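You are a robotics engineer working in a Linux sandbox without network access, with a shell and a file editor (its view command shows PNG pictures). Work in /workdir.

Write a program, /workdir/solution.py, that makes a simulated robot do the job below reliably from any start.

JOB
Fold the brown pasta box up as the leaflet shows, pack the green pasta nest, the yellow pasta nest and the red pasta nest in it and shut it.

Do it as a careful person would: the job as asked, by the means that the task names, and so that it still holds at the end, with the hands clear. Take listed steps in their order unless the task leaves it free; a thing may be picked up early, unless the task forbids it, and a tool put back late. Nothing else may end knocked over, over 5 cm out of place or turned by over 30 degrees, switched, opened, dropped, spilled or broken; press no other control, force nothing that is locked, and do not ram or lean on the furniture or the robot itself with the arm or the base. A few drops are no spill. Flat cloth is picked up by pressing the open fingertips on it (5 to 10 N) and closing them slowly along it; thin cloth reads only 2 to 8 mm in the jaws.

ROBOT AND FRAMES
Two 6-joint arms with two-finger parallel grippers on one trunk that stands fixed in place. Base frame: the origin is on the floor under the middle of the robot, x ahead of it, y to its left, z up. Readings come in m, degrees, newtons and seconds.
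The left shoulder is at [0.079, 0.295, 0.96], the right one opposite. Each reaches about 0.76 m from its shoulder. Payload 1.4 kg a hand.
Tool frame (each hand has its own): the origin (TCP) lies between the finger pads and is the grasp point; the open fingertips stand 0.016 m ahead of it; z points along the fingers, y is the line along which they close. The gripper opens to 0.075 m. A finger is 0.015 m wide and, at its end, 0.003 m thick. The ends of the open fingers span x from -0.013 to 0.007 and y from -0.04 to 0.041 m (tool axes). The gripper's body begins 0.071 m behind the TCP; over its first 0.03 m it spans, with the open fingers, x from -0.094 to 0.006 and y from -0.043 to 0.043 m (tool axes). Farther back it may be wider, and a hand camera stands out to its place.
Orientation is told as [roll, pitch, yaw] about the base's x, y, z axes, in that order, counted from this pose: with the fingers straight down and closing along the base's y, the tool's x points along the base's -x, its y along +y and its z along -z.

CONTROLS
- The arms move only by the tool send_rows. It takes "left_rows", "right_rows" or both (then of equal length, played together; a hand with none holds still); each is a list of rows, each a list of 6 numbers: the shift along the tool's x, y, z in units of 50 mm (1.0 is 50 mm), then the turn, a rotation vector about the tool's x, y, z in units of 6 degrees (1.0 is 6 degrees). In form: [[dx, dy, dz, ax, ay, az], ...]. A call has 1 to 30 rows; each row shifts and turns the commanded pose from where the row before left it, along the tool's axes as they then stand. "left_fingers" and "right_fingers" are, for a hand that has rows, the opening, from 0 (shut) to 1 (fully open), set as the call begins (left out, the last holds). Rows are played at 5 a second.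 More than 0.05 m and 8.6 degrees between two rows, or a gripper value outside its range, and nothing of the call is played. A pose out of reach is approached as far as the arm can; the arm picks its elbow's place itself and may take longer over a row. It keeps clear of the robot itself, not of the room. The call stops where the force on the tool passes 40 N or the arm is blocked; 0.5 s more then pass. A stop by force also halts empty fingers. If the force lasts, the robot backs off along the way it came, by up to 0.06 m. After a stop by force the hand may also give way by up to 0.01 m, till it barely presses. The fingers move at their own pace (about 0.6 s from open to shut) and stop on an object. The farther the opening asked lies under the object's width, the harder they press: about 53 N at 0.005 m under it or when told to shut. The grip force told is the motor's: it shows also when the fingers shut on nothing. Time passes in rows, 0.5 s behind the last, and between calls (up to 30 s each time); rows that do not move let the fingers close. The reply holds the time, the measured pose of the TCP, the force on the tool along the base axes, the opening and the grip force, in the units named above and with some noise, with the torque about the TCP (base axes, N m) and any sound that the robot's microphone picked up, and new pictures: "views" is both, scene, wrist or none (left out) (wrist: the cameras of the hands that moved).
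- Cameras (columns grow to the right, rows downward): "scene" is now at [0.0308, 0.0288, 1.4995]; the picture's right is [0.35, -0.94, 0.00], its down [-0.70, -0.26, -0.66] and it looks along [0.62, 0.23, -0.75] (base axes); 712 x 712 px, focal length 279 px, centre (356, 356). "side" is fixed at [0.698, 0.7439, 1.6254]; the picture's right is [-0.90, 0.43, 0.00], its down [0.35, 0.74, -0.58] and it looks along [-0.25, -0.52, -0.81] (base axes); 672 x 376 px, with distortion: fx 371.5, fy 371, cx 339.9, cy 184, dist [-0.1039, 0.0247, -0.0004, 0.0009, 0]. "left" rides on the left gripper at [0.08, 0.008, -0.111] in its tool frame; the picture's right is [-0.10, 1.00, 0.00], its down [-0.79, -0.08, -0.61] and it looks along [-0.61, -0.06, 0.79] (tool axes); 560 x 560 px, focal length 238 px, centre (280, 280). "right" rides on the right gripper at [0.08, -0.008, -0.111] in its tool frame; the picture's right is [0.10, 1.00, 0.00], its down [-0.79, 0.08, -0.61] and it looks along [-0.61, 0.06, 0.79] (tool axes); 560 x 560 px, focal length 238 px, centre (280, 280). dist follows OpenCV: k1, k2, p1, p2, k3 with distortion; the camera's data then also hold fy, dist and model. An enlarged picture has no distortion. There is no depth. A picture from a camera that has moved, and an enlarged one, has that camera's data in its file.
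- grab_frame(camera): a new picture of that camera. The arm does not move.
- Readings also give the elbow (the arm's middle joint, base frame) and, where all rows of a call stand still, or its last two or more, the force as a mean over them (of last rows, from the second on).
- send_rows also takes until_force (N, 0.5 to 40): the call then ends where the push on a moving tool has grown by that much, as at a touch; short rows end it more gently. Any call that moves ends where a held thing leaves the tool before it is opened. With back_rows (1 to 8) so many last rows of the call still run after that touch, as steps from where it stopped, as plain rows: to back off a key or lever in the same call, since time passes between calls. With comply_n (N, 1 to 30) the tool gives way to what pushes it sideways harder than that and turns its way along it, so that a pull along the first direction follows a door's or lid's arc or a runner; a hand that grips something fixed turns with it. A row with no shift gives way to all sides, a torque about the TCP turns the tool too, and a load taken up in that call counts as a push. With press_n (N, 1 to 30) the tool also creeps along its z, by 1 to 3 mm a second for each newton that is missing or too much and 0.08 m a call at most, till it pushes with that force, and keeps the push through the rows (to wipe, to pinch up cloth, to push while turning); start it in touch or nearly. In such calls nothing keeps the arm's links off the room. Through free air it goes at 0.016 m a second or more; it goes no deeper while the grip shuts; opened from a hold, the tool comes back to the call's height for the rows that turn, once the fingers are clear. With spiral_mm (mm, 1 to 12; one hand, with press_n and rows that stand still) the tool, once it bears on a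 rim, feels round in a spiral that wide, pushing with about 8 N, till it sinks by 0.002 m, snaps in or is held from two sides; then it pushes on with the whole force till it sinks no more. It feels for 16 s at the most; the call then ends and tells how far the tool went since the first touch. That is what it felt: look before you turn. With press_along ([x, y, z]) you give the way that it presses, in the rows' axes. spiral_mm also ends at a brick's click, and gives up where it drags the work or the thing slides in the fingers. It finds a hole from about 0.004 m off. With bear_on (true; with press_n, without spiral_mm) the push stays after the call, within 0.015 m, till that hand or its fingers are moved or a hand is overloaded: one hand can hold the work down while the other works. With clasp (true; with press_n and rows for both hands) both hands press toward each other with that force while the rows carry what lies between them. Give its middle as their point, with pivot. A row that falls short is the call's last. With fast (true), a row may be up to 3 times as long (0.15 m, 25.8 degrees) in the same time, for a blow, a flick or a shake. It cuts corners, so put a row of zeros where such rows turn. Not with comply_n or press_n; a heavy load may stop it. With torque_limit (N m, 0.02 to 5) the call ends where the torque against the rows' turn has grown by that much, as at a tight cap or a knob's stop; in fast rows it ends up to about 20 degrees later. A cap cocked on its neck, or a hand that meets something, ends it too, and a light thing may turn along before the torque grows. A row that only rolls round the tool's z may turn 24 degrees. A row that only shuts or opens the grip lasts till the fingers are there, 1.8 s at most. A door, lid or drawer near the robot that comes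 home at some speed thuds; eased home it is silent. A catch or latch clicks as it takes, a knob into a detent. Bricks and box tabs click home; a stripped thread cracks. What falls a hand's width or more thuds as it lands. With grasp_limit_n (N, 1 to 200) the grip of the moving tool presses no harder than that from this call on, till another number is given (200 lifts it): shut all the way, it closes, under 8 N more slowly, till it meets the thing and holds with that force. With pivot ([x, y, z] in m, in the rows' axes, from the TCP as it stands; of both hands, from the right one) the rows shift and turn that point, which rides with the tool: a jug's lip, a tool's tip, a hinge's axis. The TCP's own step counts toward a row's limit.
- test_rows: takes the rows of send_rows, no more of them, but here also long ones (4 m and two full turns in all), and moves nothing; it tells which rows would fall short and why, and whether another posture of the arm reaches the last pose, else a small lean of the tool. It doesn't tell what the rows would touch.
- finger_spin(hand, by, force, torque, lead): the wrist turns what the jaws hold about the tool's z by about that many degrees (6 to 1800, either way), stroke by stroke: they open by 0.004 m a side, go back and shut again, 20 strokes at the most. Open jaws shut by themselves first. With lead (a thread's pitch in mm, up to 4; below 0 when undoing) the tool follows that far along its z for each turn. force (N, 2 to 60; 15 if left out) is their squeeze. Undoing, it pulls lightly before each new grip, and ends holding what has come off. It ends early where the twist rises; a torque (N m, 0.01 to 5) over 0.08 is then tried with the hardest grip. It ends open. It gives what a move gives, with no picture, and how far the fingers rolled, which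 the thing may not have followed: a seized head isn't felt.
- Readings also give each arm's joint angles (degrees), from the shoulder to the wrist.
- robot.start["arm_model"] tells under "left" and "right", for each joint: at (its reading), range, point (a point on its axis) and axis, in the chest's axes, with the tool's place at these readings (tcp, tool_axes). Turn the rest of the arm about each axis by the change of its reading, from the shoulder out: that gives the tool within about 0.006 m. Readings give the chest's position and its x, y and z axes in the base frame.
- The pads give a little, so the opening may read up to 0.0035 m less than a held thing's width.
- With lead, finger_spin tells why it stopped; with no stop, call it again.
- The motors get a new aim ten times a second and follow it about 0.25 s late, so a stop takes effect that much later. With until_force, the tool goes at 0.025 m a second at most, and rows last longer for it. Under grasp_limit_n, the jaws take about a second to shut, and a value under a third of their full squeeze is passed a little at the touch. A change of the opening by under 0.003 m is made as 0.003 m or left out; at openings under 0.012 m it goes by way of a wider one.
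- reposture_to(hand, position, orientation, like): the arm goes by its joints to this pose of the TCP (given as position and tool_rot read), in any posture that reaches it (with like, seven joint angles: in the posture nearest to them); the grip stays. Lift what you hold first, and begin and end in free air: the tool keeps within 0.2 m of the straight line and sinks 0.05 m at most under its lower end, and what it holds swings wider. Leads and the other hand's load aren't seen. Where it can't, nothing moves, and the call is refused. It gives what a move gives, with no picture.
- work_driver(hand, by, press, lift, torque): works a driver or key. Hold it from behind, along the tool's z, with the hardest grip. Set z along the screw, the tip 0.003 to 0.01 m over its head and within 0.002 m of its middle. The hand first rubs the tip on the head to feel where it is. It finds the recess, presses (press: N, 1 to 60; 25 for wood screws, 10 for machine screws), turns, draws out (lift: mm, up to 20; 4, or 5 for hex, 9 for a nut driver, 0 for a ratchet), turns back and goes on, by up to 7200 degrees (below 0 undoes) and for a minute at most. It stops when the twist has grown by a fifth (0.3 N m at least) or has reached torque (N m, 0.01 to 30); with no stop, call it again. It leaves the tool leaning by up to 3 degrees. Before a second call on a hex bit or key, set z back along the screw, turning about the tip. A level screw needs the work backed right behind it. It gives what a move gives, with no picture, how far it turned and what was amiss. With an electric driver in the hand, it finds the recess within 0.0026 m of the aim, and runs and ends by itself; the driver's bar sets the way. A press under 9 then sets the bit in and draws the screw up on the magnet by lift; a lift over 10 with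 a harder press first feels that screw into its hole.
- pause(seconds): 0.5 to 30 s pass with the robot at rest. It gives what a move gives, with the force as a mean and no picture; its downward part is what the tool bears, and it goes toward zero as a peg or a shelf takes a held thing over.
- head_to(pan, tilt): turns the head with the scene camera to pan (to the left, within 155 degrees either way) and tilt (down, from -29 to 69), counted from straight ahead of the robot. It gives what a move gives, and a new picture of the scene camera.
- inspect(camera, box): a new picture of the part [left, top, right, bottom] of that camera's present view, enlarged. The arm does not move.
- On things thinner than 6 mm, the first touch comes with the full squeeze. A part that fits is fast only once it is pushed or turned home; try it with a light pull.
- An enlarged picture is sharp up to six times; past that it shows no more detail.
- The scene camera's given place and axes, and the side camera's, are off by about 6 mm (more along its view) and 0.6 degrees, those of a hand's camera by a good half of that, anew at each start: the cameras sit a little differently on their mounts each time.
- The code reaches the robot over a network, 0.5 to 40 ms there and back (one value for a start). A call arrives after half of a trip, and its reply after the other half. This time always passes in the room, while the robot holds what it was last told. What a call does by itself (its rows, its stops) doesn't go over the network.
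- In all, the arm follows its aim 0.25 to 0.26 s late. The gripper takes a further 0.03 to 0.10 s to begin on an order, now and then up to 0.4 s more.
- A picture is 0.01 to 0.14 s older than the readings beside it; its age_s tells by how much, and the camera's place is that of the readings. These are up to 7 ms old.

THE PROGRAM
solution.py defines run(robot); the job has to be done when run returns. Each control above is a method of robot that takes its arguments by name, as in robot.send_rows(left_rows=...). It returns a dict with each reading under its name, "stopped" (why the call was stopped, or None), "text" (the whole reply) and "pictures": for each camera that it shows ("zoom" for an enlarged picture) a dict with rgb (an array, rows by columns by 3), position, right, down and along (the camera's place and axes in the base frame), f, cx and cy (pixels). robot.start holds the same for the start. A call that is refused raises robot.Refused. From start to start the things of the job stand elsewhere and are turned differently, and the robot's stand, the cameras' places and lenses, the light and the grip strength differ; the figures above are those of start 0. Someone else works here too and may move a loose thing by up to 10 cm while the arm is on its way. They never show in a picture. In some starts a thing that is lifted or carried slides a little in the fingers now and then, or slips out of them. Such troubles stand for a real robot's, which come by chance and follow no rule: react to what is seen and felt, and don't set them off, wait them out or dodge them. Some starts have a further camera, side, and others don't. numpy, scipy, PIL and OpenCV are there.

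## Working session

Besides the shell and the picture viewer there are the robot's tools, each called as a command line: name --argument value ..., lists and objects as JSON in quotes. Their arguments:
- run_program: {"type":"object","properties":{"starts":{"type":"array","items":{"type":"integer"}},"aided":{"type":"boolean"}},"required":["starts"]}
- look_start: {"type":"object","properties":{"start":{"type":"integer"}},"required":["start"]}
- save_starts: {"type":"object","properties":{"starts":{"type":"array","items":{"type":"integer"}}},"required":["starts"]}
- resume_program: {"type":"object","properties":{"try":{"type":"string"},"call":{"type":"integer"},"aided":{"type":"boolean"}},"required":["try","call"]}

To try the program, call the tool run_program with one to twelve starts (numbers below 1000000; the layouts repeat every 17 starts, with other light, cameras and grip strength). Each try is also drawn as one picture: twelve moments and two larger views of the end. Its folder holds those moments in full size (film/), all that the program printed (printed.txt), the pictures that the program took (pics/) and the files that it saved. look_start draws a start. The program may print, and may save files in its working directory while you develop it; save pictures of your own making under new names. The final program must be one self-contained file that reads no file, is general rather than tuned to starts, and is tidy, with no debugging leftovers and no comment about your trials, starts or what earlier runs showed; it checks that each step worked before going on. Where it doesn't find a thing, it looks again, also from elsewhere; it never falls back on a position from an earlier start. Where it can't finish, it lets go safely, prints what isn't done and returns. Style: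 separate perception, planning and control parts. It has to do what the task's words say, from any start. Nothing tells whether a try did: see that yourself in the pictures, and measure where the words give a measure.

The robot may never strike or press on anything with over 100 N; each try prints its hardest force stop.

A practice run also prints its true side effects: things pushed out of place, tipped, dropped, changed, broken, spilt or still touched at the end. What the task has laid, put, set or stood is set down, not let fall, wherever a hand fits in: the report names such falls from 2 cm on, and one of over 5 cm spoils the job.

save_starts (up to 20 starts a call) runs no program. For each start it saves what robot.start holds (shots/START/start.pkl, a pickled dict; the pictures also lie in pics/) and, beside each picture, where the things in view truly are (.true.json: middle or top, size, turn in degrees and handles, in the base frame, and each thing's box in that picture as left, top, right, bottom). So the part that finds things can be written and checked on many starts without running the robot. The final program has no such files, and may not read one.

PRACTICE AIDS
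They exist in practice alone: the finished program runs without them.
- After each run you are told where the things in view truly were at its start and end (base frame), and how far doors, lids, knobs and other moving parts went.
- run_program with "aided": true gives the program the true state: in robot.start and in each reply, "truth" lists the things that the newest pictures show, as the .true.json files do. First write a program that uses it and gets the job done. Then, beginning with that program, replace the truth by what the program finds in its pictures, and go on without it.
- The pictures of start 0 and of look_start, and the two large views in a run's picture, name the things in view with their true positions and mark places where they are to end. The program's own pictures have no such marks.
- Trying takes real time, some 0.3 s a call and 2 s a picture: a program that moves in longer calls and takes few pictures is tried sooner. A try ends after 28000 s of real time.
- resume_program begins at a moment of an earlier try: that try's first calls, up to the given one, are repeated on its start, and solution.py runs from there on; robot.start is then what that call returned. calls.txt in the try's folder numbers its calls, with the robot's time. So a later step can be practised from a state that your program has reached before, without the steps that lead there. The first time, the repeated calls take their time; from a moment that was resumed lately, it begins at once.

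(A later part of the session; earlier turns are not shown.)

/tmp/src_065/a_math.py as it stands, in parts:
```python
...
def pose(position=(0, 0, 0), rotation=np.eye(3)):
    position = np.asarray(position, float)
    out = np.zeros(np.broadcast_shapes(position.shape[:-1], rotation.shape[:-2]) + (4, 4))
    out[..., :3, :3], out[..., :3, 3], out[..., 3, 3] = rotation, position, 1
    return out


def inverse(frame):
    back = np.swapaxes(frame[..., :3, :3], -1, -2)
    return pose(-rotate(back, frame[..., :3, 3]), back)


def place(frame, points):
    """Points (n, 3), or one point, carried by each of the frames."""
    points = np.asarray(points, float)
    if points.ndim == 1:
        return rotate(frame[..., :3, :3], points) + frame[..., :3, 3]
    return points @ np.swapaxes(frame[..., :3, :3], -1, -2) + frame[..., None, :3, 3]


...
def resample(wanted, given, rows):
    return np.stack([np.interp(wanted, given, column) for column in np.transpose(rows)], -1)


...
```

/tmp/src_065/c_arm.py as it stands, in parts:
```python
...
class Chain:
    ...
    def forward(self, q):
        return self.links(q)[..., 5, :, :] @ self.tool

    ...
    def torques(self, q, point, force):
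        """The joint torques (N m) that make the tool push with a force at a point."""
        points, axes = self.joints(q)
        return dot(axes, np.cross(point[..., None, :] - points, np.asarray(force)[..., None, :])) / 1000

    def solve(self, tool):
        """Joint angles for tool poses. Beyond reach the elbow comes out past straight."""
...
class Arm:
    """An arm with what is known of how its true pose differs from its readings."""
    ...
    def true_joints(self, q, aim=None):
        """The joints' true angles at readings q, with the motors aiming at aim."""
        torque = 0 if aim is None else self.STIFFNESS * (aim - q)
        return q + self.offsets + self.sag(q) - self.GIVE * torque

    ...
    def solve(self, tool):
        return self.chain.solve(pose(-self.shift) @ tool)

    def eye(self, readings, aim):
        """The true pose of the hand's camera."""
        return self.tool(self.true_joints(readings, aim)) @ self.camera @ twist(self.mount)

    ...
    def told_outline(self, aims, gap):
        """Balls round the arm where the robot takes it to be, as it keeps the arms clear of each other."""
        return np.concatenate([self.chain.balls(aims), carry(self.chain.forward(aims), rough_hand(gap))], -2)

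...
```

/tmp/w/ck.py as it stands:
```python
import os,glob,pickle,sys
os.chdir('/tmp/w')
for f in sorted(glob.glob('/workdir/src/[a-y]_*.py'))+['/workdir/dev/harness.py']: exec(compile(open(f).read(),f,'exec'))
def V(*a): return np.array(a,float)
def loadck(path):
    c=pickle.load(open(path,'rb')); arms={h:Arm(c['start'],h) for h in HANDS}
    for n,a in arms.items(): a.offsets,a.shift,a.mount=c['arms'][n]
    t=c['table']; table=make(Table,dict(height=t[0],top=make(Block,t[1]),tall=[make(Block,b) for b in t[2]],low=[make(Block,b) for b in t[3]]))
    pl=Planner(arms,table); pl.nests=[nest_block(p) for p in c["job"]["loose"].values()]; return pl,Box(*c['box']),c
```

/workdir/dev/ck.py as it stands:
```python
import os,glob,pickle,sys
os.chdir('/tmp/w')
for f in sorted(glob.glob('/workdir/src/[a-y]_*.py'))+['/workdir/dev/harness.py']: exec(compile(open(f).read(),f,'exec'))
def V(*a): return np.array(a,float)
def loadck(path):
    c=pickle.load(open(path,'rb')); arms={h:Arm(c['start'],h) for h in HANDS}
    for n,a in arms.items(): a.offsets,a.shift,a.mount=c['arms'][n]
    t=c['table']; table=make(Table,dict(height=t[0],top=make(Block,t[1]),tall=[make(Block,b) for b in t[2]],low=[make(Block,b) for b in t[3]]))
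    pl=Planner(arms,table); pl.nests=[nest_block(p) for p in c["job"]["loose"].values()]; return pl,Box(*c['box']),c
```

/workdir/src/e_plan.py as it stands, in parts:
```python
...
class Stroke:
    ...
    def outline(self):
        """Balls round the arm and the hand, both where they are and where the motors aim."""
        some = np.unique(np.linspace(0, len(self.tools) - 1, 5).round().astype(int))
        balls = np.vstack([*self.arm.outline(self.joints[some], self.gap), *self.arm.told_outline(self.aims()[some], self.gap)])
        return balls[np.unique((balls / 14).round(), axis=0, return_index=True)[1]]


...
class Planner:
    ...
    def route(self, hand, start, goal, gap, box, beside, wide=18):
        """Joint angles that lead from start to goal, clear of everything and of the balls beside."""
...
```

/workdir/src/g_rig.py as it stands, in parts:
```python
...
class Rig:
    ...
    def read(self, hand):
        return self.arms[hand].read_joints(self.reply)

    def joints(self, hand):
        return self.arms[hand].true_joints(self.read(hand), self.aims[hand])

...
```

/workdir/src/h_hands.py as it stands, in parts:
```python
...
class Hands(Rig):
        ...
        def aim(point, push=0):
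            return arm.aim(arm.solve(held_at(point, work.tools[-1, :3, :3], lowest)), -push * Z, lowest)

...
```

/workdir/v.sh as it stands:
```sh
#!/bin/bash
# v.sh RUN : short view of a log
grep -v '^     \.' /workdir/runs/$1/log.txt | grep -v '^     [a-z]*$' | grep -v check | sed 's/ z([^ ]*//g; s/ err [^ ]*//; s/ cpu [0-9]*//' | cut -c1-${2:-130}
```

```bash
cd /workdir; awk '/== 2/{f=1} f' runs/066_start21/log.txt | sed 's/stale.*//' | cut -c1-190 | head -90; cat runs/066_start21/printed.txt
```

```text
== 2 the right side t=154
  PLAN hold:r2.1 z(48,0,-87)x(-6,7,-3) nudge:l0.0 z(24,0,-97)x(-0,-10,-0)
    check 0.42/0.42
     . 69 r -52,-3,1 F-1,-0,-19 R27 || 
     nudge
     . 71 l 144,1,-2 F2,-0,-10 R14 || 
     . 72 l 145,-2,-1 F-10,1,-2 R7 || 
     . 73 l 146,-2,-1 F-19,2,-4 R12 | r -51,-2,3 F11,-0,-20 R29 || 
     . 74 l 145,-3,16 F-25,4,7 R19 | r -51,-2,3 F13,0,-21 R30 || R=19
     . 75 l 145,-1,22 F1,-0,-0 R6 | r -51,-2,1 F-1,-0,-19 R26 || R=5
     . 76 r -51,-1,12 F-1,0,1 R8 || 
  LOOK #81 t=190 q=0.42 l3/0.35 r10/0.40 @468,175,-0 err 0.2,0.1,0.0 [] cpu 2: L=78 R=4 lf=-1 lb=-1 
  PLAN hold:r2.3 z(-0,48,-87)x(7,-6,-3) nudge:l0.3 z(17,-0,-98)x(-0,-10,-0)
    check 0.42/0.42
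     . 84 r -54,-1,-2 F-1,-2,-17 R26 || 
     nudge
     . 86 l 145,1,-1 F3,-1,-10 R13 || @469,175,-0
     . 87 l 146,-3,-1 F-9,1,-2 R6 || R=4 @468,176,-0
     . 88 l 148,-4,-1 F-20,2,-3 R18 | r -52,-2,3 F12,-1,-21 R29 || 
     . 89 l 145,-3,17 F-24,4,6 R19 | r -52,-2,3 F13,-1,-21 R29 || R=25
     . 90 l 148,-2,25 F1,-0,-1 R10 | r -54,-2,-2 F-1,-2,-17 R27 || R=9
     . 91 r -54,-2,9 F-1,-2,4 R3 || @469,176,-0
  LOOK #96 t=232 q=0.42 l1/0.35 r9/0.41 @468,175,-0 err -0.7,-0.6,0.0 [] cpu 2: L=78 R=8 lf=-1 lb=-1 
  PLAN lug:l0.3 z(0,-31,-95)x(0,10,-3) 428,175 0
     lug
    check 0.42/0.42
     . 99 l -91,-14,1 F0,-0,-2 R2 g44 || 
     . 100 l -91,-14,1 F-0,-0,-2 R1 g2 || L=89 @471,175,-0
     . 101 l -91,-14,1 F-1,-0,-2 R5 g2 || L=88 @436,174,-0
     . 102 l -92,-13,1 F-1,-0,-1 R1 g44 || L=78
     . 103 l -91,1,38 F-0,-0,1 R3 g44 || 
  LOOK #107 t=251 q=0.41 l3/0.33 r10/0.40 @436,174,-1 err 0.3,-0.6,-0.2 [] cpu 2: L=78 R=9 lf=-1 lb=-1 
  PLAN hold:r0.5 z(24,42,-87)x(3,-9,-3) push:l0.4 z(-0,0,-100)x(-0,-10,0) set:l0.1 z(-0,0,-100)x(-0,-10,0)
    check 0.39/0.41
     . 110 r -24,-47,-1 F-1,-0,-19 R27 || 
     push
   STOP 111 stopped in row 21 (left hand): the force on the tool passed its limit at 40 N (the reading
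  MISHAP stopped in row 21 (left hand): the force on the tool passed its limit at 40 N (the readings are from after the stop); the commanded pose is now the measured one
  withdraw
   STOP 112 stopped in row 2 (left hand): the force on the tool passed its limit at 40 N (the readings
     . 112 l 145,7,16 F0,0,0 R21 || R=1 rf=1 rb=1 @440,176,-1
   STOP 113 stopped in row 1 (left hand): the force on the tool passed its limit at 40 N (the readings
     . 113 r -24,-46,2 F0,0,0 R1 || R=6
  resync ['-0.3,-1.1,1.8,-1.0,-0.1,0.1', '0.3,0.3,-0.3,-0.3,0.5,0.3'] > ['-0.0,-0.2,0.4,-0.4,-0.1,0.0', '0.1,0.2,-0.2,-0.1,0.5,0.2'] set() 1.5s
  LOOK #119 t=274 q=0.40 l2/0.32 r9/0.40 @440,175,-2 err -0.4,-0.6,-0.1 [] cpu 2: L=78 R=6 lf=-1 lb=-1 rb=1 
  PLAN hold:r0.5 z(48,1,-87)x(-6,7,-3) nudge:l0.0 z(24,0,-97)x(-0,-10,-0) push:l0.7 z(-0,-21,-98)x(-0,-10,2) set:l0.2 z(-0,-21,-98)x(-0,-10,2)
    check 0.40/0.40
     . 122 r -53,-0,1 F-0,0,-20 R27 || 
     nudge
     . 124 l 144,0,-2 F2,-1,-10 R16 || R=5
     . 125 l 145,-2,-0 F-11,1,-2 R12 || 
     . 126 l 147,-2,-1 F-20,2,-4 R15 | r -52,-1,2 F13,-0,-20 R30 || 
     . 127 l 144,-2,18 F-25,3,6 R17 | r -53,-1,2 F14,-1,-20 R30 || R=26
     . 128 l 143,-1,22 F1,-0,-1 R7 | r -53,-0,0 F-0,0,-19 R27 || R=10
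     push
   STOP 129 stopped in row 3 (right hand): the force on the tool passed its limit at 124 N (the readin
  MISHAP stopped in row 3 (right hand): the force on the tool passed its limit at 124 N (the readings are from after the stop) (forearm on the other arm); the commanded pose is now the measu
  withdraw
     . 130 l 147,64,67 F-12,3,6 R5 || R=8 @440,175,-1
     . 131 r -68,-4,40 F-3,-3,9 R2 || 
   STOP 132 stopped in row 4 (left hand): the force on the tool passed its limit at 40 N (the readings
TROUBLE stopped in row 4 (left hand): the force on the tool passed its limit at 40 N (the readings are from after the stop); the commanded pose is now the measured one
  withdraw
   STOP 133 stopped in row 3 (left hand): the force on the tool passed its limit at 40 N (the readings
     . 133 l 159,85,73 F0,0,0 R5 || 
     . 134 r -52,-47,117 F-1,-1,2 R5 || 
  resync ['-0.9,-0.9,0.6,0.8,-0.3,-0.5', '0.0,-0.3,0.5,-0.6,0.3,0.3'] > ['-0.1,0.0,0.1,0.4,-0.3,-0.3', '0.1,-0.4,0.5,-0.7,0.4,0.5'] set() 1.5s
```

```bash
cd /workdir; ls runs/066_start21/film; sed -n '105,137p' runs/066_start21/calls.txt | cut -c1-220; ls runs/066_start21/ck
```

```text
00_0s.png
01_22s.png
02_37s.png
03_56s.png
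04_90s.png
05_110s.png
06_133s.png
07_161s.png
08_203s.png
09_244s.png
10_273s.png
11_317s.png
105 250.8 s inspect
106 251.6 s inspect
107 252.1 s inspect
108 257.6 s send_rows
109 257.6 s inspect
110 261.2 s send_rows
111 266.1 s send_rows
112 267.1 s send_rows
113 267.9 s send_rows
114 272.9 s send_rows
115 273.6 s reposture_to
116 274.4 s reposture_to
117 274.4 s inspect
118 275.1 s inspect
119 275.6 s inspect
120 281.8 s send_rows
121 281.8 s inspect
122 285.3 s send_rows
123 290.1 s send_rows
124 292.4 s send_rows
125 294.9 s send_rows
126 296.6 s send_rows
127 298.6 s send_rows
128 300.9 s send_rows
129 303.0 s send_rows
130 304.6 s send_rows
131 306.1 s send_rows
132 307.7 s send_rows
133 308.9 s send_rows
134 310.4 s send_rows
135 315.2 s send_rows
136 316.0 s reposture_to
137 316.7 s reposture_to
107.pkl
119.pkl
41.pkl
66.pkl
81.pkl
96.pkl
```

View /workdir/runs/066_start21/film.png

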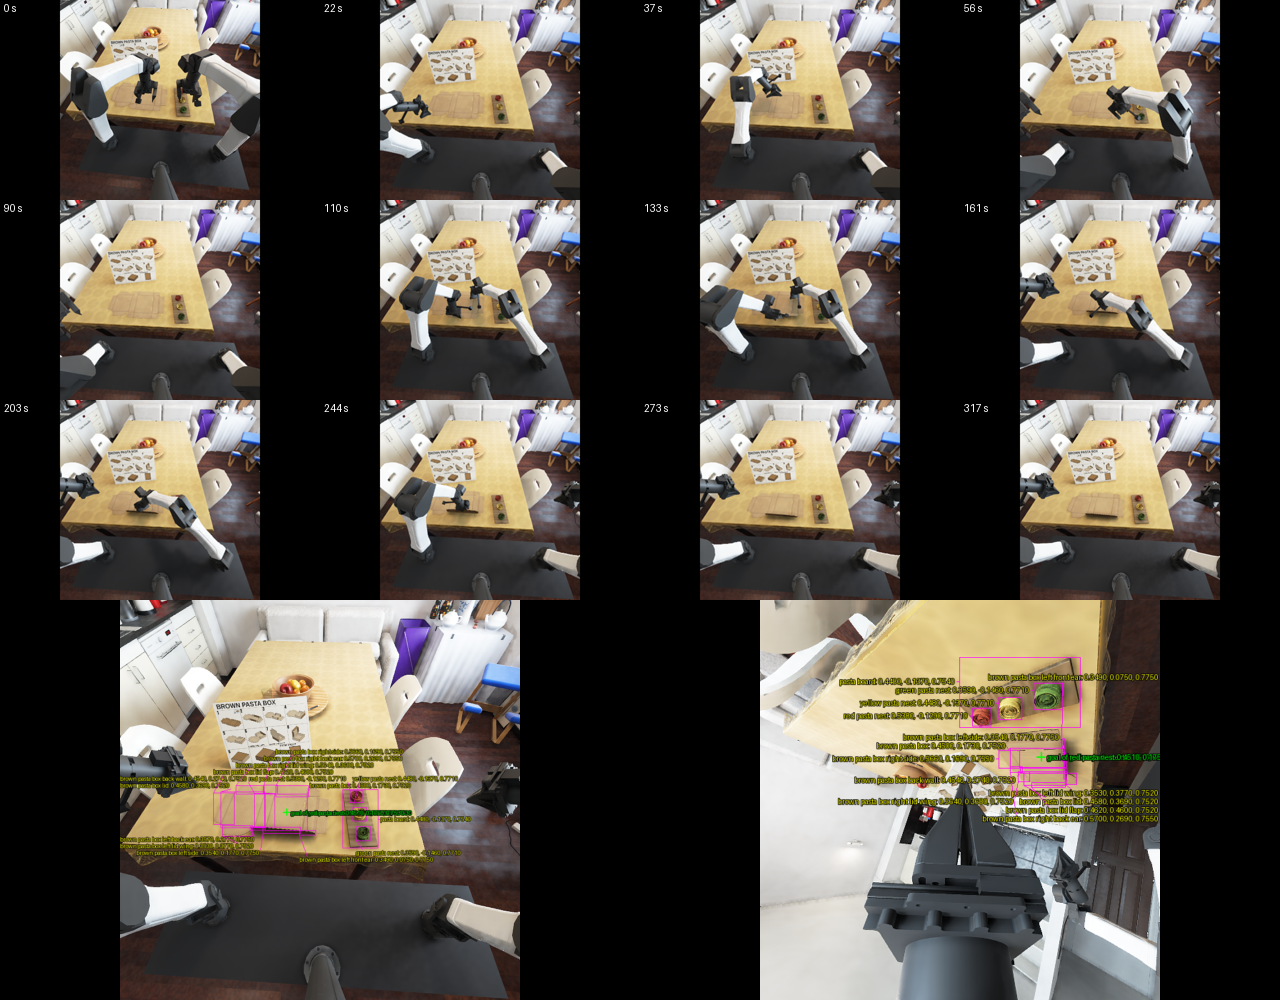

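```bash
cd /workdir; cat > /tmp/t45.py <<'E'
exec(open('/workdir/dev/ck.py').read())
pl,box,c=loadck('/workdir/runs/066_start21/ck/119.pkl'); A=pl.arms
for h,a in A.items(): print(h,np.degrees(a.offsets),a.shift, 'pts',a.chain.points.round(0).tolist())
tr={t['call']:t for t in pickle.load(open('/workdir/runs/066_start21/trace.pkl','rb'))}
def near(ql,qr):
    a,b=A['left'].outline(ql,0),A['right'].outline(qr,0); d=cdist(a[:,:3],b[:,:3])-a[:,3:]-b[:,3]; o=np.dstack(np.unravel_index(np.argsort(d,None)[:4],d.shape))[0]
    return [(int(i),int(j),round(d[i,j])) for i,j in o],a[o[0,0]],b[o[0,1]]
tj=lambda k,h:A[h].true_joints(*tr[k][h][:2])
for kl,kr in ((71,69),(74,74),(86,84),(89,89),(112,110),(112,113),(124,122),(127,127),(128,128),(130,128),(130,131),(133,131)):
    print(kl,kr,np.degrees(tj(kl,'left')).round(),np.degrees(tj(kr,'right')).round(),*near(tj(kl,'left'),tj(kr,'right')))
E
python /tmp/t45.py; grep -rh "other arm" runs/0[5-6]*/log.txt | cut -c1-150 | head
```

```text
left [-0.7  0.2  0.1  3.2 -0.8 -0.5] [ 3.8 -0.9  1.8] pts [[60.0, 300.0, 919.0], [77.0, 290.0, 960.0], [141.0, 250.0, 1213.0], [356.0, 118.0, 1204.0], [390.0, 98.0, 1130.0], [357.0, 118.0, 1094.0]]
right [ 0.6  0.  -0.1  0.7  0.3 -3.3] [-2.  -1.5 -0.5] pts [[60.0, -300.0, 919.0], [77.0, -289.0, 960.0], [144.0, -247.0, 1212.0], [358.0, -114.0, 1237.0], [391.0, -93.0, 1163.0], [358.0, -114.0, 1127.0]]
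71 69 [ 8. 65. 55. 47. 92. 98.] [ 56.  69.  46.  47. 114.  97.] [(3, 12, 41), (6, 12, 45), (7, 15, 47), (7, 12, 50)] [ 320.7  261.5 1072.3   55. ] [ 364.   146.4 1008.9   42. ]
74 74 [ 9. 59. 63. 41. 92. 98.] [ 55.  69.  46.  48. 113.  97.] [(7, 12, 47), (6, 12, 50), (8, 15, 50), (7, 15, 55)] [ 432.1  241.6 1076.7   44. ] [ 365.9  146.  1011.6   42. ]
86 84 [ 8. 72. 40. 59. 91. 97.] [ 52.  65.  56.  36.  72. -79.] [(7, 15, 43), (8, 15, 49), (6, 15, 51), (3, 12, 59)] [ 458.2  242.9 1045.8   44. ] [418.  164.8 952.8  41. ]
89 89 [ 8. 64. 53. 50. 91. 98.] [ 52.  65.  55.  36.  72. -79.] [(8, 15, 51), (7, 15, 55), (9, 15, 60), (7, 12, 67)] [ 483.   236.7 1053.    44. ] [421.2 162.6 956.9  41. ]
112 110 [ 7. 78. 24. 77. 87. 89.] [ 53.  56.  75.  21.  87. -51.] [(3, 15, 49), (6, 15, 63), (5, 15, 68), (3, 14, 70)] [ 340.6  267.5 1014.5   55. ] [389.6 143.1 959.   41. ]
112 113 [ 7. 78. 24. 77. 87. 89.] [ 53.  56.  75.  20.  87. -51.] [(3, 15, 47), (6, 15, 61), (5, 15, 66), (3, 14, 69)] [ 340.6  267.5 1014.5   55. ] [389.3 143.9 960.8  41. ]
124 122 [ 9. 58. 70. 40. 92. 97.] [ 58.  65.  54.  44. 115. 100.] [(3, 12, 50), (6, 12, 55), (7, 12, 57), (2, 12, 58)] [ 304.5  261.1 1101.9   55. ] [ 335.6  151.4 1009.    42. ]
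127 127 [ 9. 53. 76. 35. 92. 97.] [ 58.  65.  55.  44. 113.  99.] [(7, 12, 56), (8, 15, 62), (6, 12, 62), (8, 12, 63)] [ 411.9  241.5 1089.6   44. ] [ 338.1  148.6 1011.    42. ]
128 128 [ 9. 54. 71. 41. 92. 97.] [ 58.  65.  54.  44. 115. 100.] [(7, 12, 62), (3, 12, 62), (6, 12, 64), (2, 12, 67)] [ 418.6  241.9 1090.7   44. ] [ 336.2  151.1 1008.8   42. ]
130 128 [-2. 74. 25. 82. 74. 92.] [ 58.  65.  54.  44. 115. 100.] [(3, 15, 51), (2, 15, 61), (3, 12, 65), (2, 12, 70)] [ 336.9  310.8 1035.7   55. ] [364.  196.3 947.   41. ]
130 131 [-2. 74. 25. 82. 74. 92.] [ 60.  61.  54.  52. 115. 101.] [(3, 15, 28), (2, 15, 38), (3, 14, 55), (2, 14, 57)] [ 336.9  310.8 1035.7   55. ] [349.1 197.8 985.7  41. ]
133 131 [-5. 73. 25. 77. 73. 78.] [ 60.  61.  54.  52. 115. 101.] [(3, 15, 40), (2, 15, 47), (2, 14, 66), (3, 14, 67)] [ 335.6  322.7 1037.7   55. ] [349.1 197.8 985.7  41. ]
   !! left hand out of reach, approached as far as the arm can: row 23 (row 23: the arm would meet the other arm; short by 0.0
   !! left hand out of reach, approached as far as the arm can: row 23 (row 23: the arm would meet the other arm; short by 0.0
   !! right hand out of reach, approached as far as the arm can: row 8 (row 8: the arm would meet the other arm; short by 0.00
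   !! left hand out of reach, approached as far as the arm can: row 1 (row 1: the arm would meet the other arm; short by 0.012
   !! right hand out of reach, approached as far as the arm can: row 1 (row 1: the arm would meet the other arm; short by 0.01
  MISHAP stopped in row 3 (right hand): the force on the tool passed its limit at 124 N (the readings are from after the stop) (forearm on the other a
```

View /workdir/runs/066_start21/film/06_133s.png

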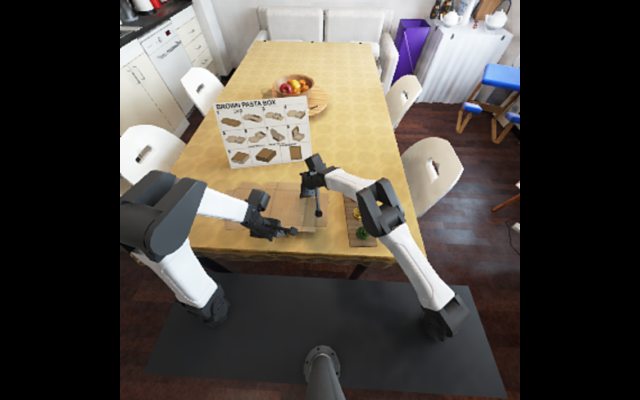

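```bash
cd /workdir; cat >> /tmp/t45.py <<'E'
print('----')
pl.failures=1
plan=pl.plan(box,functools.partial(side_ways,name='right side',top=140))
for k in plan: print(k.manner,k.hand,round(k.cost,1),(box.frame[:3,:3].T@k.tools[0,:3,2]*100).round(),np.degrees(k.joints[[0,-1]]).round().tolist(),place(inverse(box.frame),k.points[0]).round())
w=plan[2]; arm=A['left']; goal=arm.solve(pose(12*w.entry+Z)@w.tools[0]); qr=tj(128,'right'); beside=np.vstack([A['right'].outline(qr,0),A['right'].told_outline(tr[128]['right'][1],0)])
way=pl.route('left',tj(128,'left'),goal,0,w.boxes[0],beside); print(np.degrees(way).round(), np.degrees(arm.aim(way)).round())
for s in np.linspace(0,1,6):
    q=resample([s],np.linspace(0,1,len(way)),way)[0]; print(np.degrees(q).round(),near(q,qr)[0][:2])
ch=arm.chain; print('low',np.degrees(ch.low),'high',np.degrees(ch.high))
for e in (10,14,18,22,26,30,35,40,50):
    q=np.radians([7,78,e,77,87,89.]); p=ch.joints(q)[0]; L=ch.torques(q,place(ch.forward(q),(0,0,0)),np.eye(3)); 
    J=np.vstack([L,ch.joints(q)[1].T]); print(e,round(np.linalg.norm(p[3]-p[1]),1),np.abs(np.linalg.inv(J.T)[:3]*Arm.FRICTION).sum(1).round())
E
python /tmp/t45.py | sed -n '/----/,$p'
```

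```text
----
hold right 0.9 [ 55.  34. -77.] [[53.0, 54.0, 89.0, -1.0, 104.0, 108.0], [53.0, 54.0, 89.0, -1.0, 104.0, 108.0]] [-20.   0.   3.]
nudge left 0.3 [ 17.  -0. -98.] [[9.0, 59.0, 66.0, 45.0, 91.0, 97.0], [9.0, 55.0, 68.0, 47.0, 91.0, 97.0]] [139.   0.   0.]
push left 0.6 [  -0.    0. -100.] [[9.0, 74.0, 35.0, 71.0, 90.0, 97.0], [9.0, 58.0, 58.0, 64.0, 90.0, 97.0]] [139.   0.   2.]
set left 0.2 [  -0.    0. -100.] [[9.0, 70.0, 42.0, 69.0, 90.0, 97.0], [10.0, 50.0, 77.0, 53.0, 90.0, 98.0]] [132.  -0.  13.]
[[ 9. 54. 71. 41. 92. 97.]
 [ 8. 87. 10. 84. 90. 97.]] [[10. 54. 71. 38. 93. 98.]
 [ 9. 86. 10. 81. 91. 97.]]
[ 9. 54. 71. 41. 92. 97.] [(7, 12, 62), (3, 12, 62)]
[ 9. 61. 59. 50. 91. 97.] [(3, 12, 41), (2, 12, 52)]
[ 9. 67. 46. 58. 91. 97.] [(3, 12, 24), (2, 12, 40)]
[ 9. 74. 34. 67. 91. 97.] [(3, 12, 13), (3, 15, 16)]
[ 9. 80. 22. 75. 90. 97.] [(3, 15, -7), (3, 12, 9)]
[ 8. 87. 10. 84. 90. 97.] [(3, 15, -25), (3, 14, 0)]
low [-148.  -88.    2.  -88.    2. -118.] high [173. 118. 175.  88. 178. 118.]
10 515.9 [261.  32.  67.]
14 516.2 [4113.  477.  868.]
18 515.9 [236.  29.  39.]
22 514.9 [122.  16.  14.]
26 513.3 [83. 12.  6.]
30 511.1 [63.  9.  5.]
35 507.4 [48.  8.  4.]
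40 502.8 [39.  7.  4.]
50 490.6 [28.  6.  6.]
```

```bash
cd /workdir; awk '/== 7/{f=1} f' runs/066_start20/log.txt | sed 's/stale.*//; s/ cpu [0-9]*//' | grep -v check | cut -c1-175 | head -75
```

```text
== 7 the front wall t=657
  PLAN hold:l1.0 z(32,-56,-77)x(-9,-5,-0) nudge:r0.4 z(-0,-17,-98)x(-10,0,-0) push:r0.0 z(-0,28,-96)x(-10,0,0)
     . 278 l -15,-91,5 F-2,4,-19 R20 || 
     nudge
     . 280 r -47,-188,-3 F-0,-0,-6 R5 || R=70
     . 281 r -50,-180,-3 F-0,8,-3 R13 || 
     . 282 r -50,-182,-3 F0,15,-6 R11 | l -14,-90,5 F-1,-8,-21 R24 || 
     . 283 r -49,-160,41 F-1,9,-4 R6 | l -14,-91,5 F-1,-4,-20 R23 || T=38 I=15
     . 284 r -50,-173,40 F0,-0,1 R9 | l -14,-91,5 F-1,3,-21 R21 || T=14 I=-1
     push
     . 286 r -1,-183,1 F0,1,-1 R6 | l -14,-91,5 F-1,3,-21 R21 || 
     . 287 r -1,-111,43 F-0,3,-1 R10 | l -14,-91,5 F-1,1,-21 R19 || T=96 I=11
     . 288 r -3,-178,16 F0,-0,2 R5 | l -15,-92,5 F-2,5,-20 R20 || T=47 I=1
     . 289 l -15,-90,17 F-0,2,0 R5 || 
  LOOK #294 t=696 q=0.40 l6/0.34 r4/0.34 @433,140,-0 err -0.3,-0.8,-0.1 []: L=76 R=70 lf=75 rf=73 lb=93 rb=93 T=48 
  PLAN lug:l0.0 z(0,-0,-100)x(0,10,0) 433,100 0
     lug
     . 297 l -92,-3,0 F1,1,-5 R2 g44 || 
     . 298 l -91,-0,-1 F-0,0,-2 R4 g3 || L=89 T=46 @436,140,-0
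     . 299 l -93,-1,-1 F-0,0,-2 R5 g3 || @435,103,-0
     . 300 l -93,-1,-0 F-0,0,-2 R3 g44 || L=76
     . 301 l -93,-2,39 F-0,-0,1 R3 g44 || 
  LOOK #305 t=716 q=0.41 l5/0.32 r5/0.36 @435,102,0 err -0.1,-0.7,0.3 []: L=76 R=68 lf=75 rf=73 lb=93 rb=93 T=48 
  PLAN hold:l0.6 z(-0,-64,-77)x(-10,0,-0) hoist:r0.8 z(71,26,-66)x(-7,3,-7)
     . 308 l -2,66,2 F-0,1,-16 R17 || 
     hoist
     . 310 r 27,-131,15 F6,4,-8 R5 g70 | l -2,66,2 F-0,2,-16 R16 || 
     . 311 r 29,-131,15 F4,2,-5 R1 g2 || F=2 T=61 I=4
     . 312 r 26,-76,66 F2,3,-2 R12 g2 | l -2,66,3 F0,-0,-16 R15 || L=72 R=69 lf=84 rf=83 lb=92 F=75 T=49 B=3 @436,102,1 tilt3
     . 314 r 27,-103,52 F1,-0,-2 R6 g2 | l -1,66,2 F-1,2,-16 R15 || lf=75 rf=73 F=50 T=50 I=1 @435,102,1
     . 315 r 28,-102,53 F1,-0,-2 R1 g70 || F=40 T=47
     . 316 r 3,-95,76 F0,-1,-0 R3 g70 || 
     . 317 l 1,66,15 F0,2,0 R6 || 
  LOOK #321 t=752 q=0.40 l5/0.32 r5/0.07 @436,102,0 err 0.5,-0.0,-0.4 [L=3]: L=72 R=66 lf=74 rf=73 lb=92 rb=93 F=39 T=48 
  PLAN lug:l0.0 z(0,-0,-100)x(-0,10,0) 436,102 0
     lug
     . 324 l -91,-2,-0 F0,1,-4 R3 g44 || 
     . 325 l -92,-1,-0 F-0,0,-3 R3 g2 || L=89 lf=85 F=37 @439,102,1
     . 326 l -92,-1,-0 F-0,0,-3 R4 g2 || 
     . 327 l -92,-1,-1 F-0,0,-3 R3 g44 || L=76 lf=75
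     . 328 l -92,-2,38 F-0,-0,1 R2 g44 || 
  LOOK #332 t=770 q=0.40 l7/0.33 r4/0.29 @438,101,0 err -0.8,-1.0,-0.3 []: L=76 R=67 lf=75 rf=73 lb=92 rb=93 F=38 T=46 
  PLAN lug:l0.0 z(-0,-16,-99)x(-0,10,-2) 438,101 0
     lug
     . 335 l 90,-11,1 F0,1,-2 R2 g44 || 
     . 336 l 91,-10,-1 F-0,0,-1 R7 g2 || L=75 R=90 rf=85 F=32 @436,101,1
     . 337 l 91,-9,-1 F-0,0,-1 R6 g2 || 
     . 338 l 91,-10,-1 F0,0,-1 R1 g44 || R=79 rf=73
     . 339 l 91,-6,35 F0,-0,2 R1 g44 || 
  LOOK #343 t=789 q=0.36 l5/0.30 r4/0.20 @436,101,0 err -0.5,-0.1,-0.4 []: L=75 R=77 lf=74 rf=73 lb=92 rb=93 F=40 T=48 
  PLAN hold:l0.0 z(-4,-8,-100)x(-10,-3,1) roll:r0.0 z(16,-0,-99)x(-10,0,-2)
     . 346 l 1,98,3 F-1,0,-13 R18 || 
     roll
     . 348 r -3,-43,64 F-0,2,-4 R8 g62 | l 1,97,3 F-0,1,-13 R18 || F=19 T=77 I=5
     . 349 r -3,-45,51 F-0,3,-4 R11 g62 | l 1,97,3 F-0,1,-13 R17 || F=5 T=90 I=7
     . 350 r -3,-46,47 F-0,4,-8 R10 g62 | l 1,97,3 F-0,1,-13 R16 || T=93 I=8
     . 351 r -1,-38,47 F-1,1,-11 R14 g62 | l 1,97,3 F-0,1,-13 R18 || T=104 I=10
     . 352 r -1,-20,39 F-0,-6,-6 R9 g61 | l 1,97,3 F-0,1,-14 R17 || lf=82 rf=82 T=128
     . 353 r -0,-15,35 F1,-7,-5 R12 g61 | l 1,97,3 F-0,1,-14 R17 || lf=86 rf=86 T=135
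     . 354 r -4,-44,23 F-0,-1,-1 R1 g28 | l 1,97,3 F-0,1,-14 R16 || lf=75 rf=73 F=12 T=67
     . 355 r -6,-38,-0 F-0,1,-3 R8 g28 | l 1,97,3 F-0,1,-14 R17 || F=5
     . 356 r -4,-38,6 F0,-0,1 R6 | l 1,97,3 F-0,1,-14 R18 || F=12
     . 357 r -4,-38,6 F0,-0,1 R7 | l 1,97,3 F-0,1,-14 R17 || 
     . 358 r -7,-40,-0 F-1,1,-16 R22 | l 1,97,2 F-0,1,-13 R18 || 
     . 359 r -7,-38,1 F-0,-0,1 R2 | l 1,97,3 F-0,1,-14 R16 || 
     . 360 r -5,-35,4 F-0,-1,-0 R2 g44 || F=10
     . 361 r -7,-38,60 F0,-1,2 R3 g44 || F=12
     . 362 r -8,-39,62 F-0,-1,1 R7 || 
     . 363 r -9,-40,43 F-0,-0,-1 R1 || 
     . 364 r -12,-45,28 F-0,-1,-1 R2 || @435,101,1
     . 365 r -14,-48,17 F0,-0,-2 R6 || 
     . 366 r -16,-48,43 F0,-1,3 R3 || 
     . 367 l 0,97,12 F1,1,3 R3 || 
  LOOK #371 t=837 q=0.37 l5/0.15 r4/0.08 @436,101,0 err 0.4,0.3,-0.4 []: L=75 R=77 lf=84 rf=88 lb=92 rb=93 F=12 T=24 I=49 
  PLAN hold:l0.7 z(-0,-64,-77)x(-10,0,-0) hoist:r0.8 z(71,5,-71)x(-7,1,-7)
```

```bash
cd /workdir; for r in 065_start17 065_start19 066_start18 066_start22; do echo $r; awk '/== 7/{f=1} /== 8/{f=0} f' runs/$r/log.txt | sed 's/stale.*//; s/ cpu [0-9]*//; s/ | [lr] [^|]*||/ ||/' | awk '/hoist$/{c=5} /LOOK/{l=$0} /roll:/{print l; print} /roll$/{c=7} c>0{print; c--}' | sed 's/q=.*\]:/ /' | cut -c1-130; done
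```

```text
065_start17
     hoist
     . 201 r 20,-132,10 F2,3,-4 R6 g45 || T=41 @369,177,30
     . 202 r 20,-128,9 F1,1,-2 R3 g2 || F=2 T=61 I=5
     . 203 r 19,-77,59 F-2,3,1 R11 g2 || L=74 lf=90 rf=91 F=84 T=41 @370,177,31
     . 205 r 20,-107,47 F-0,1,-1 R6 g2 || lf=78 rf=76 F=49 T=50 I=1 @369,177,31
  LOOK #234 t=500   L=76 R=79 lf=79 rf=76 lb=92 rb=90 F=41 T=47 
  PLAN hold:l0.0 z(-4,-8,-100)x(-10,-3,1) roll:r0.2 z(31,-0,-95)x(-10,0,-3)
     roll
     . 239 r -1,-40,65 F1,1,-5 R12 g62 || L=78 R=78 lf=111 rf=110 F=88 T=68 I=6
     . 240 r 0,-34,58 F1,0,-8 R12 g62 || L=83 R=83 lf=119 rf=118 F=93 T=70 I=10
     . 241 r 0,-33,58 F1,1,-14 R18 g62 || R=84 T=69 I=13
     . 242 r -0,-35,57 F-1,-1,2 R8 g62 || R=83 lf=118 rf=116 F=91 T=73 I=8
     . 243 r -0,-34,56 F0,-0,-7 R10 g62 || L=84 R=84 lf=120 rf=118 F=92 I=9
     . 244 r -0,-35,55 F0,1,-12 R18 g62 || R=85 T=72 I=13
065_start19
     hoist
     . 214 r 18,-131,5 F0,3,1 R3 g44 || T=42 I=-1 @341,52,45
     . 215 r 20,-125,5 F-1,0,3 R2 g2 || R=79 F=2 T=63 I=3
     . 216 r 21,-73,59 F1,2,-3 R9 g2 || R=76 lf=92 rf=90 F=85 T=41 I=-2 B=2 @342,52,45 tilt2
     . 218 r 21,-102,44 F1,1,-1 R3 g2 || lf=77 rf=77 F=54 T=48
  LOOK #247 t=524   L=78 R=80 lf=77 rf=77 lb=89 rb=96 F=44 T=45 
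  PLAN hold:l0.0 z(8,2,-100)x(-10,-3,-1) roll:r0.0 z(16,0,-99)x(-10,0,-2)
     roll
     . 252 r -1,-41,63 F1,1,-6 R5 g62 || L=78 R=79 lf=107 rf=107 F=84 T=72 I=5
     . 253 r -1,-34,55 F0,-0,-7 R7 g62 || L=85 R=85 lf=117 rf=116 F=91 T=77 I=7
     . 254 r -2,-32,47 F-1,-1,-6 R9 g62 || L=91 R=91 lf=116 T=84 I=10
     . 255 r -1,-33,46 F1,-0,-13 R17 g62 || F=92 I=12
     . 256 r -1,-34,45 F1,-0,-19 R21 g62 || L=92 R=92 T=83 I=15
     . 257 r -1,-36,55 F1,-0,3 R4 g62 || L=86 R=86 lf=97 rf=96 F=86 T=80 I=6
066_start18
     hoist
     . 231 r 11,-131,6 F1,1,-4 R8 g70 || @361,112,46
     . 232 r 12,-129,7 F1,0,-4 R2 g3 || T=61 I=6
     . 233 r 11,-86,58 F-2,5,-0 R8 g3 || L=76 lf=84 rf=82 F=70 T=54 I=1 B=1 tilt1
     . 235 r 13,-111,40 F1,1,1 R9 g3 || lf=78 rf=78 F=40 T=58 I=2 @360,112,46
  LOOK #253 t=558   L=76 R=78 lf=78 rf=78 lb=94 rb=97 F=38 T=43 I=1 
  PLAN hold:l0.0 z(-6,-6,-100)x(-10,0,1) roll:r0.2 z(31,-0,-95)x(-10,0,-3)
     roll
     . 258 r -2,-42,65 F2,2,-6 R6 g62 || L=78 R=79 lf=109 rf=106 F=84 T=72 I=6
     . 259 r -2,-35,57 F1,0,-8 R9 g62 || L=84 R=84 lf=122 rf=119 F=92 T=74 I=8
     . 260 r -2,-35,55 F1,0,-14 R19 g62 || L=85 R=85 lf=123 T=72 I=14
     . 261 r -2,-41,59 F0,0,-1 R6 g62 || L=83 R=83 lf=112 rf=110 F=87 T=76 I=7
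     . 262 r -1,-36,57 F1,0,-9 R8 g62 || L=85 R=85 lf=117 rf=116 F=91 I=8
     . 263 r -2,-36,49 F-0,-0,-9 R11 g62 || L=90 R=90 lf=116 T=83 I=11
066_start22
     hoist
     . 240 r 17,-126,8 F1,1,-3 R5 g70 || 
     . 241 r 18,-126,8 F0,0,0 R4 g2 || T=63 I=5 @335,107,17
     . 242 r 16,-78,61 F1,2,-3 R11 g2 || L=76 lf=86 rf=85 F=78 T=47 B=2 @336,107,17 tilt2
     . 244 r 19,-105,46 F1,1,-3 R3 g2 || lf=80 rf=76 F=50 T=50 I=1
  LOOK #262 t=600   L=76 R=79 lf=80 rf=76 lb=97 rb=91 F=38 T=50 
  PLAN hold:l0.0 z(-2,-8,-100)x(-9,-5,1) roll:r0.0 z(-0,0,-100)x(-10,0,0)
     roll
     . 267 r -3,-39,64 F-1,1,-4 R8 g62 || L=78 R=78 lf=108 rf=108 F=86 T=69 I=6
     . 268 r -3,-32,56 F-0,-0,-6 R9 g62 || L=84 R=84 lf=118 rf=117 F=92 T=74 I=9
     . 269 r -3,-31,54 F-0,0,-12 R15 g62 || L=85 R=85 T=72 I=12
     . 270 r -2,-32,54 F-1,1,-18 R21 g62 || T=70 I=18
     . 271 r -3,-37,57 F1,-0,1 R2 g62 || L=84 R=84 lf=106 rf=105 F=87 T=75 I=10
     . 272 r -2,-35,55 F0,0,-7 R7 g62 || L=85 R=85 lf=110 rf=108 F=89 I=12
```

```bash
cd /workdir; ./v.sh 066_start18 120 | sed 's/L=.*rb=[0-9]*//; s/stale.*//' | grep -v "PLAN lug" | grep -E "==|MISHAP|STOP|REPAIR|!!|lid plan|\[[a-zA-Z]|resync|nest off" | cut -c1-120; awk '/== 16/{f=1} f' runs/066_start18/log.txt | sed 's/L=.*rb=[0-9]*//; s/stale.*//' | cut -c1-150 | tail -22;  awk '/== 16/{f=1} f' runs/066_start22/log.txt | sed 's/L=.*rb=[0-9]*//; s/stale.*//' | cut -c1-150 | tail -22
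```

```text
== 0 finding the blank t=0
  resync ['1.0,0.3,0.3,-0.2,0.5,0.8', '-0.0,0.0,0.0,0.1,0.2,-0.1'] > ['0.2,0.2,-0.1,-0.0,0.3,0.3', '-0.0,0.0,0.0,0.1,0.2
== 1 the left side t=65
== 2 the right side t=134
== 3 the left front ear t=191
== 4 the right front ear t=231
== 5 the left back ear t=276
== 6 the right back ear t=340
== 7 the front wall t=432
   STOP 271 stopped in row 4 (right hand): the held thing left the tool; the commanded pose is now the
   !! heard: click, click
  resync ['0.4,0.1,0.1,-0.3,0.9,0.4', '0.1,-0.1,0.1,-0.9,0.6,0.7'] > ['0.4,0.1,-0.0,-0.2,0.8,0.4', '0.1,-0.0,-0.0,-0.4,0
== 8 the back wall t=620
== 9 the left wing t=768
== 10 the right wing t=840
== 11 the flap t=892
== 12 raising the lid t=923
== 13 packing the green nest t=965
    nest off [6. 0. 0.]
== 14 packing the yellow nest t=995
  MISHAP the yellow nest is not where it was
    nest off [ 5. -1.  0.]
== 15 packing the red nest t=1034
    nest off [10. -1.  0.]
    nest off [5. 0. 0.]
== 16 shutting the lid t=1083
    lid plan -84,113 seen -84,117 true -81,117 q=0.32
  LOOK #533 t=1134 q=0.37 l6/0.35 r8/0.39 @476,85,46 [lb=6 rb=6 B=12 D=-12]:  F=90 T=79
     shut
    check 0.32/0.36
     . 510 r -1,-80,34 F2,0,-1 R12 || 
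     . 512 l -0,19,90 F-0,-4,-5 R5 g75 | r 0,-80,36 F2,1,-1 R1 || lb=95 B=91 D=54 @484,79,47
    lid plan -84,113 seen -84,117 true -81,117 q=0.32
     . 515 l -0,18,86 F1,-1,-3 R5 g75 || D=57
     . 516 r -1,-87,99 F0,-0,-0 R5 | l -0,18,86 F1,-1,-3 R4 g75 || 
     . 517 r -2,-83,92 F1,1,-2 R8 | l -0,18,86 F1,-1,-3 R5 g75 || P=62
     . 518 r -2,-75,82 F0,3,1 R10 | l -0,18,86 F1,-1,-3 R5 g75 || P=81
     . 519 r -2,-65,76 F2,4,-1 R5 | l -0,19,86 F0,-2,-4 R8 g75 || D=56 P=98
     . 520 r -2,-62,70 F2,5,-2 R6 | l -0,19,84 F-0,-4,-5 R8 g75 || B=88 D=61 P=102
     . 521 r -2,-66,59 F3,7,-1 R8 | l -0,20,78 F-1,-8,-9 R14 g75 || lb=90 rb=89 B=84 D=70 P=96
     . 522 r -1,-68,55 F3,8,-2 R7 | l -0,18,75 F-0,-8,-10 R13 g75 || lb=89 B=85 D=72 P=93 @484,79,46
     . 523 r 1,-66,53 F2,7,-0 R7 | l -0,15,62 F1,-4,-10 R11 g75 || B=86 D=83 P=92 @480,82,46
     . 524 r 4,-50,53 F-0,1,1 R0 | l 0,14,47 F1,2,-8 R9 g75 || lb=90 rb=90 B=88 D=95 P=84 @476,85,46
     . 525 l -0,11,47 F0,-3,-16 R15 g75 || rb=91 B=90 D=92 P=88
     . 526 r 6,-82,60 F1,0,-1 R8 || 
     . 527 l -0,11,47 F-0,-3,-14 R14 g75 || 
     . 528 l -0,11,47 F0,-3,-21 R22 g75 || B=91
     . 529 l -1,38,107 F1,5,4 R5 g75 || rb=90 B=88 D=95 P=85
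  LOOK #533 t=1134 q=0.37 l6/0.35 r8/0.39 @476,85,46 err -0.3,-0.7,0.6 [lb=6 rb=6 B=12 D=-12] cpu 3:  F=90 T=79 I=98 B=88 D=95 P=85 lw=93 rw=89 
DONE t=1134 cpu=172
     shut
    check 0.35/0.39
     . 522 r -1,-88,39 F-3,3,-3 R12 || B=43 @488,70,45
     . 524 l 3,18,88 F-2,-5,-7 R6 g74 | r -3,-80,35 F-3,2,-1 R4 || B=91 D=56 @490,69,44
    lid plan -84,115 seen -84,113 true -80,115 q=0.37
     . 527 l 3,18,87 F-1,-3,-5 R4 g74 || D=57
     . 528 r -2,-91,99 F-0,-0,0 R8 | l 3,18,87 F-1,-3,-6 R3 g74 || B=90
     . 529 r -3,-84,90 F-0,2,-1 R5 | l 3,18,87 F-1,-3,-6 R5 g74 || P=59
     . 530 r -4,-79,82 F1,4,-2 R4 | l 3,18,87 F-1,-3,-6 R4 g74 || P=72
     . 531 r -5,-65,72 F1,5,-0 R6 | l 3,19,88 F-1,-4,-6 R9 g74 || B=91 D=56 P=96 @491,69,45
     . 532 r -3,-61,66 F3,5,-2 R8 | l 4,19,86 F-2,-9,-10 R8 g74 || B=89 D=60 P=101
     . 533 r -4,-66,55 F3,6,-2 R10 | l 4,19,81 F-2,-9,-10 R12 g74 || lb=96 B=85 D=69 P=96
     . 534 r -4,-67,49 F3,6,-1 R6 | l 4,18,78 F-3,-9,-11 R11 g75 || lb=89 rb=89 D=72 P=94
     . 535 r 3,-65,52 F1,4,-0 R4 | l 3,15,63 F-2,-3,-9 R7 g75 || B=86 D=83 P=92 rw=91 @487,72,45
     . 536 r 3,-61,50 F-1,1,2 R7 | l 4,14,50 F-2,-0,-10 R6 g75 || lb=90 rb=90 B=88 D=95 P=85 @484,75,46
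     . 537 l 4,11,49 F-2,-1,-15 R16 g75 || lb=91 rb=91 B=91 D=92 P=88 @483,75,46
     . 538 r -1,-94,55 F-2,1,0 R7 || @484,75,46
     . 539 l 3,10,49 F-2,-2,-15 R15 g75 || lb=92 @484,73,45
     . 540 l 4,9,50 F-2,-2,-21 R22 g75 || 
     . 541 l 7,40,111 F-1,-1,-1 R4 g74 || lb=91 rb=90 B=88 D=95 P=85 @485,72,45
  LOOK #545 t=1193 q=0.41 l7/0.36 r7/0.33 @485,72,45 err 0.3,-0.1,0.2 [R=4 lb=5 D=-6] cpu 4:  F=89 T=78 I=98 B=88 D=95 P=64 lw=93 rw=91 
DONE t=1193 cpu=188
```

```bash
cd /workdir; awk '/== 7/{f=1} f' runs/066_start20/log.txt | sed 's/stale.*//; s/ cpu [0-9]*//; s/ | [lr] [^|]*||/ ||/' | tail -n +76 | awk '/hoist$/{c=4} /LOOK/{l=$0} /roll:/{print l; print} /TROUBLE|MISHAP/{print} /roll$/{c=4} c>0{print; c--}' | sed 's/q=.*\]:/ /' | cut -c1-120 | head -50; ls runs/066_start20/film
```

```text
     hoist
     . 376 r 25,-130,24 F5,1,-7 R5 g70 || 
     . 377 r 27,-125,24 F4,0,-5 R1 g2 || F=13 T=69 I=3 @435,100,1
     . 378 r 26,-79,67 F4,3,-4 R14 g2 || L=72 R=73 lf=82 rf=82 F=70 T=55 I=-2 B=4 @436,100,1 tilt4
  LOOK #409 t=910   L=75 R=77 lf=85 rf=88 lb=92 rb=93 F=33 T=14 I=48 
  PLAN hold:l0.0 z(-4,-7,-100)x(-10,-2,1) roll:r0.0 z(16,0,-99)x(-10,0,-2)
     roll
     . 414 r -2,-43,66 F1,0,-3 R11 g62 || R=78 F=34 T=70 I=1
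     . 415 r -4,-42,51 F1,2,-5 R3 g62 || F=31 T=79 I=2
     . 416 r -5,-45,43 F0,2,-5 R3 g62 || F=28 T=84
     hoist
     . 442 r 27,-129,29 F5,3,-7 R5 g70 || 
     . 443 r 28,-128,29 F4,2,-5 R1 g2 || F=13 T=62
     . 444 r 27,-78,66 F3,3,-2 R13 g2 || L=72 R=73 lf=82 rf=82 F=69 T=58 I=-2 B=2 tilt2
  LOOK #475 t=1034   L=75 R=77 lf=87 rf=87 lb=92 rb=92 F=30 T=19 I=46 
  PLAN hold:l0.0 z(-4,-7,-100)x(-10,-2,1) roll:r0.0 z(16,-0,-99)x(-10,0,-2)
     roll
     . 480 r -2,-40,66 F1,-0,-3 R9 g62 || T=68
     . 481 r -4,-37,49 F0,0,-2 R11 g62 || 
     . 482 r -5,-39,41 F0,0,-2 R8 g62 || 
     hoist
     . 508 r -5,-121,39 F6,1,-8 R3 g70 || @436,97,1
     . 509 r -2,-120,39 F3,-0,-3 R5 g2 || F=26 T=65 I=1
     . 510 r -3,-77,65 F3,3,-2 R12 g2 || L=72 R=73 lf=83 rf=83 F=72 T=54 I=-2 B=2 tilt2
  LOOK #541 t=1157   L=75 R=78 lf=87 rf=86 lb=92 rb=92 F=39 T=24 I=41 
  PLAN hold:l0.0 z(-4,-7,-100)x(-10,-2,1) roll:r0.0 z(16,-0,-99)x(-10,0,-2)
     roll
     . 546 r -2,-40,65 F1,1,-2 R10 g62 || F=34 T=73 I=1
     . 547 r -3,-40,49 F1,1,-2 R6 g62 || F=32 T=83 I=2
     . 548 r -5,-43,41 F0,2,-3 R3 g62 || F=29 T=88
     hoist
     . 577 r -7,-130,22 F1,0,-2 R4 g70 || 
     . 578 r -5,-126,23 F0,-0,-1 R2 g2 || F=12 T=72 I=2
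     . 579 r -7,-85,63 F1,3,-2 R11 g2 || L=72 R=73 lf=80 rf=80 F=65 T=61 I=-2 B=3 tilt3
  LOOK #610 t=1283   L=75 R=77 lf=87 rf=88 lb=92 rb=92 F=32 T=14 I=47 
  PLAN hold:l0.0 z(-4,-7,-100)x(-10,-2,1) roll:r0.0 z(16,0,-99)x(-10,0,-2)
     roll
     . 615 r 0,-42,65 F0,-0,-2 R9 g62 || 
     . 616 r -3,-39,48 F0,0,-2 R1 g62 || 
     . 617 r -5,-42,39 F-0,-0,-1 R5 g62 || 
     hoist
     . 643 r -3,-128,33 F-0,-0,-0 R5 g70 || 
     . 644 r -2,-123,33 F-1,-1,1 R2 g2 || F=20 T=69 I=2 @432,96,1
     . 645 r -3,-80,64 F2,3,-1 R3 g2 || L=72 R=73 lf=82 rf=82 F=69 T=58 I=-2 B=2 tilt2
TROUBLE the tabs do not click home
00_0s.png
01_42s.png
02_96s.png
03_152s.png
04_217s.png
05_317s.png
06_452s.png
07_640s.png
08_885s.png
09_1035s.png
10_1211s.png
11_1369s.png
```

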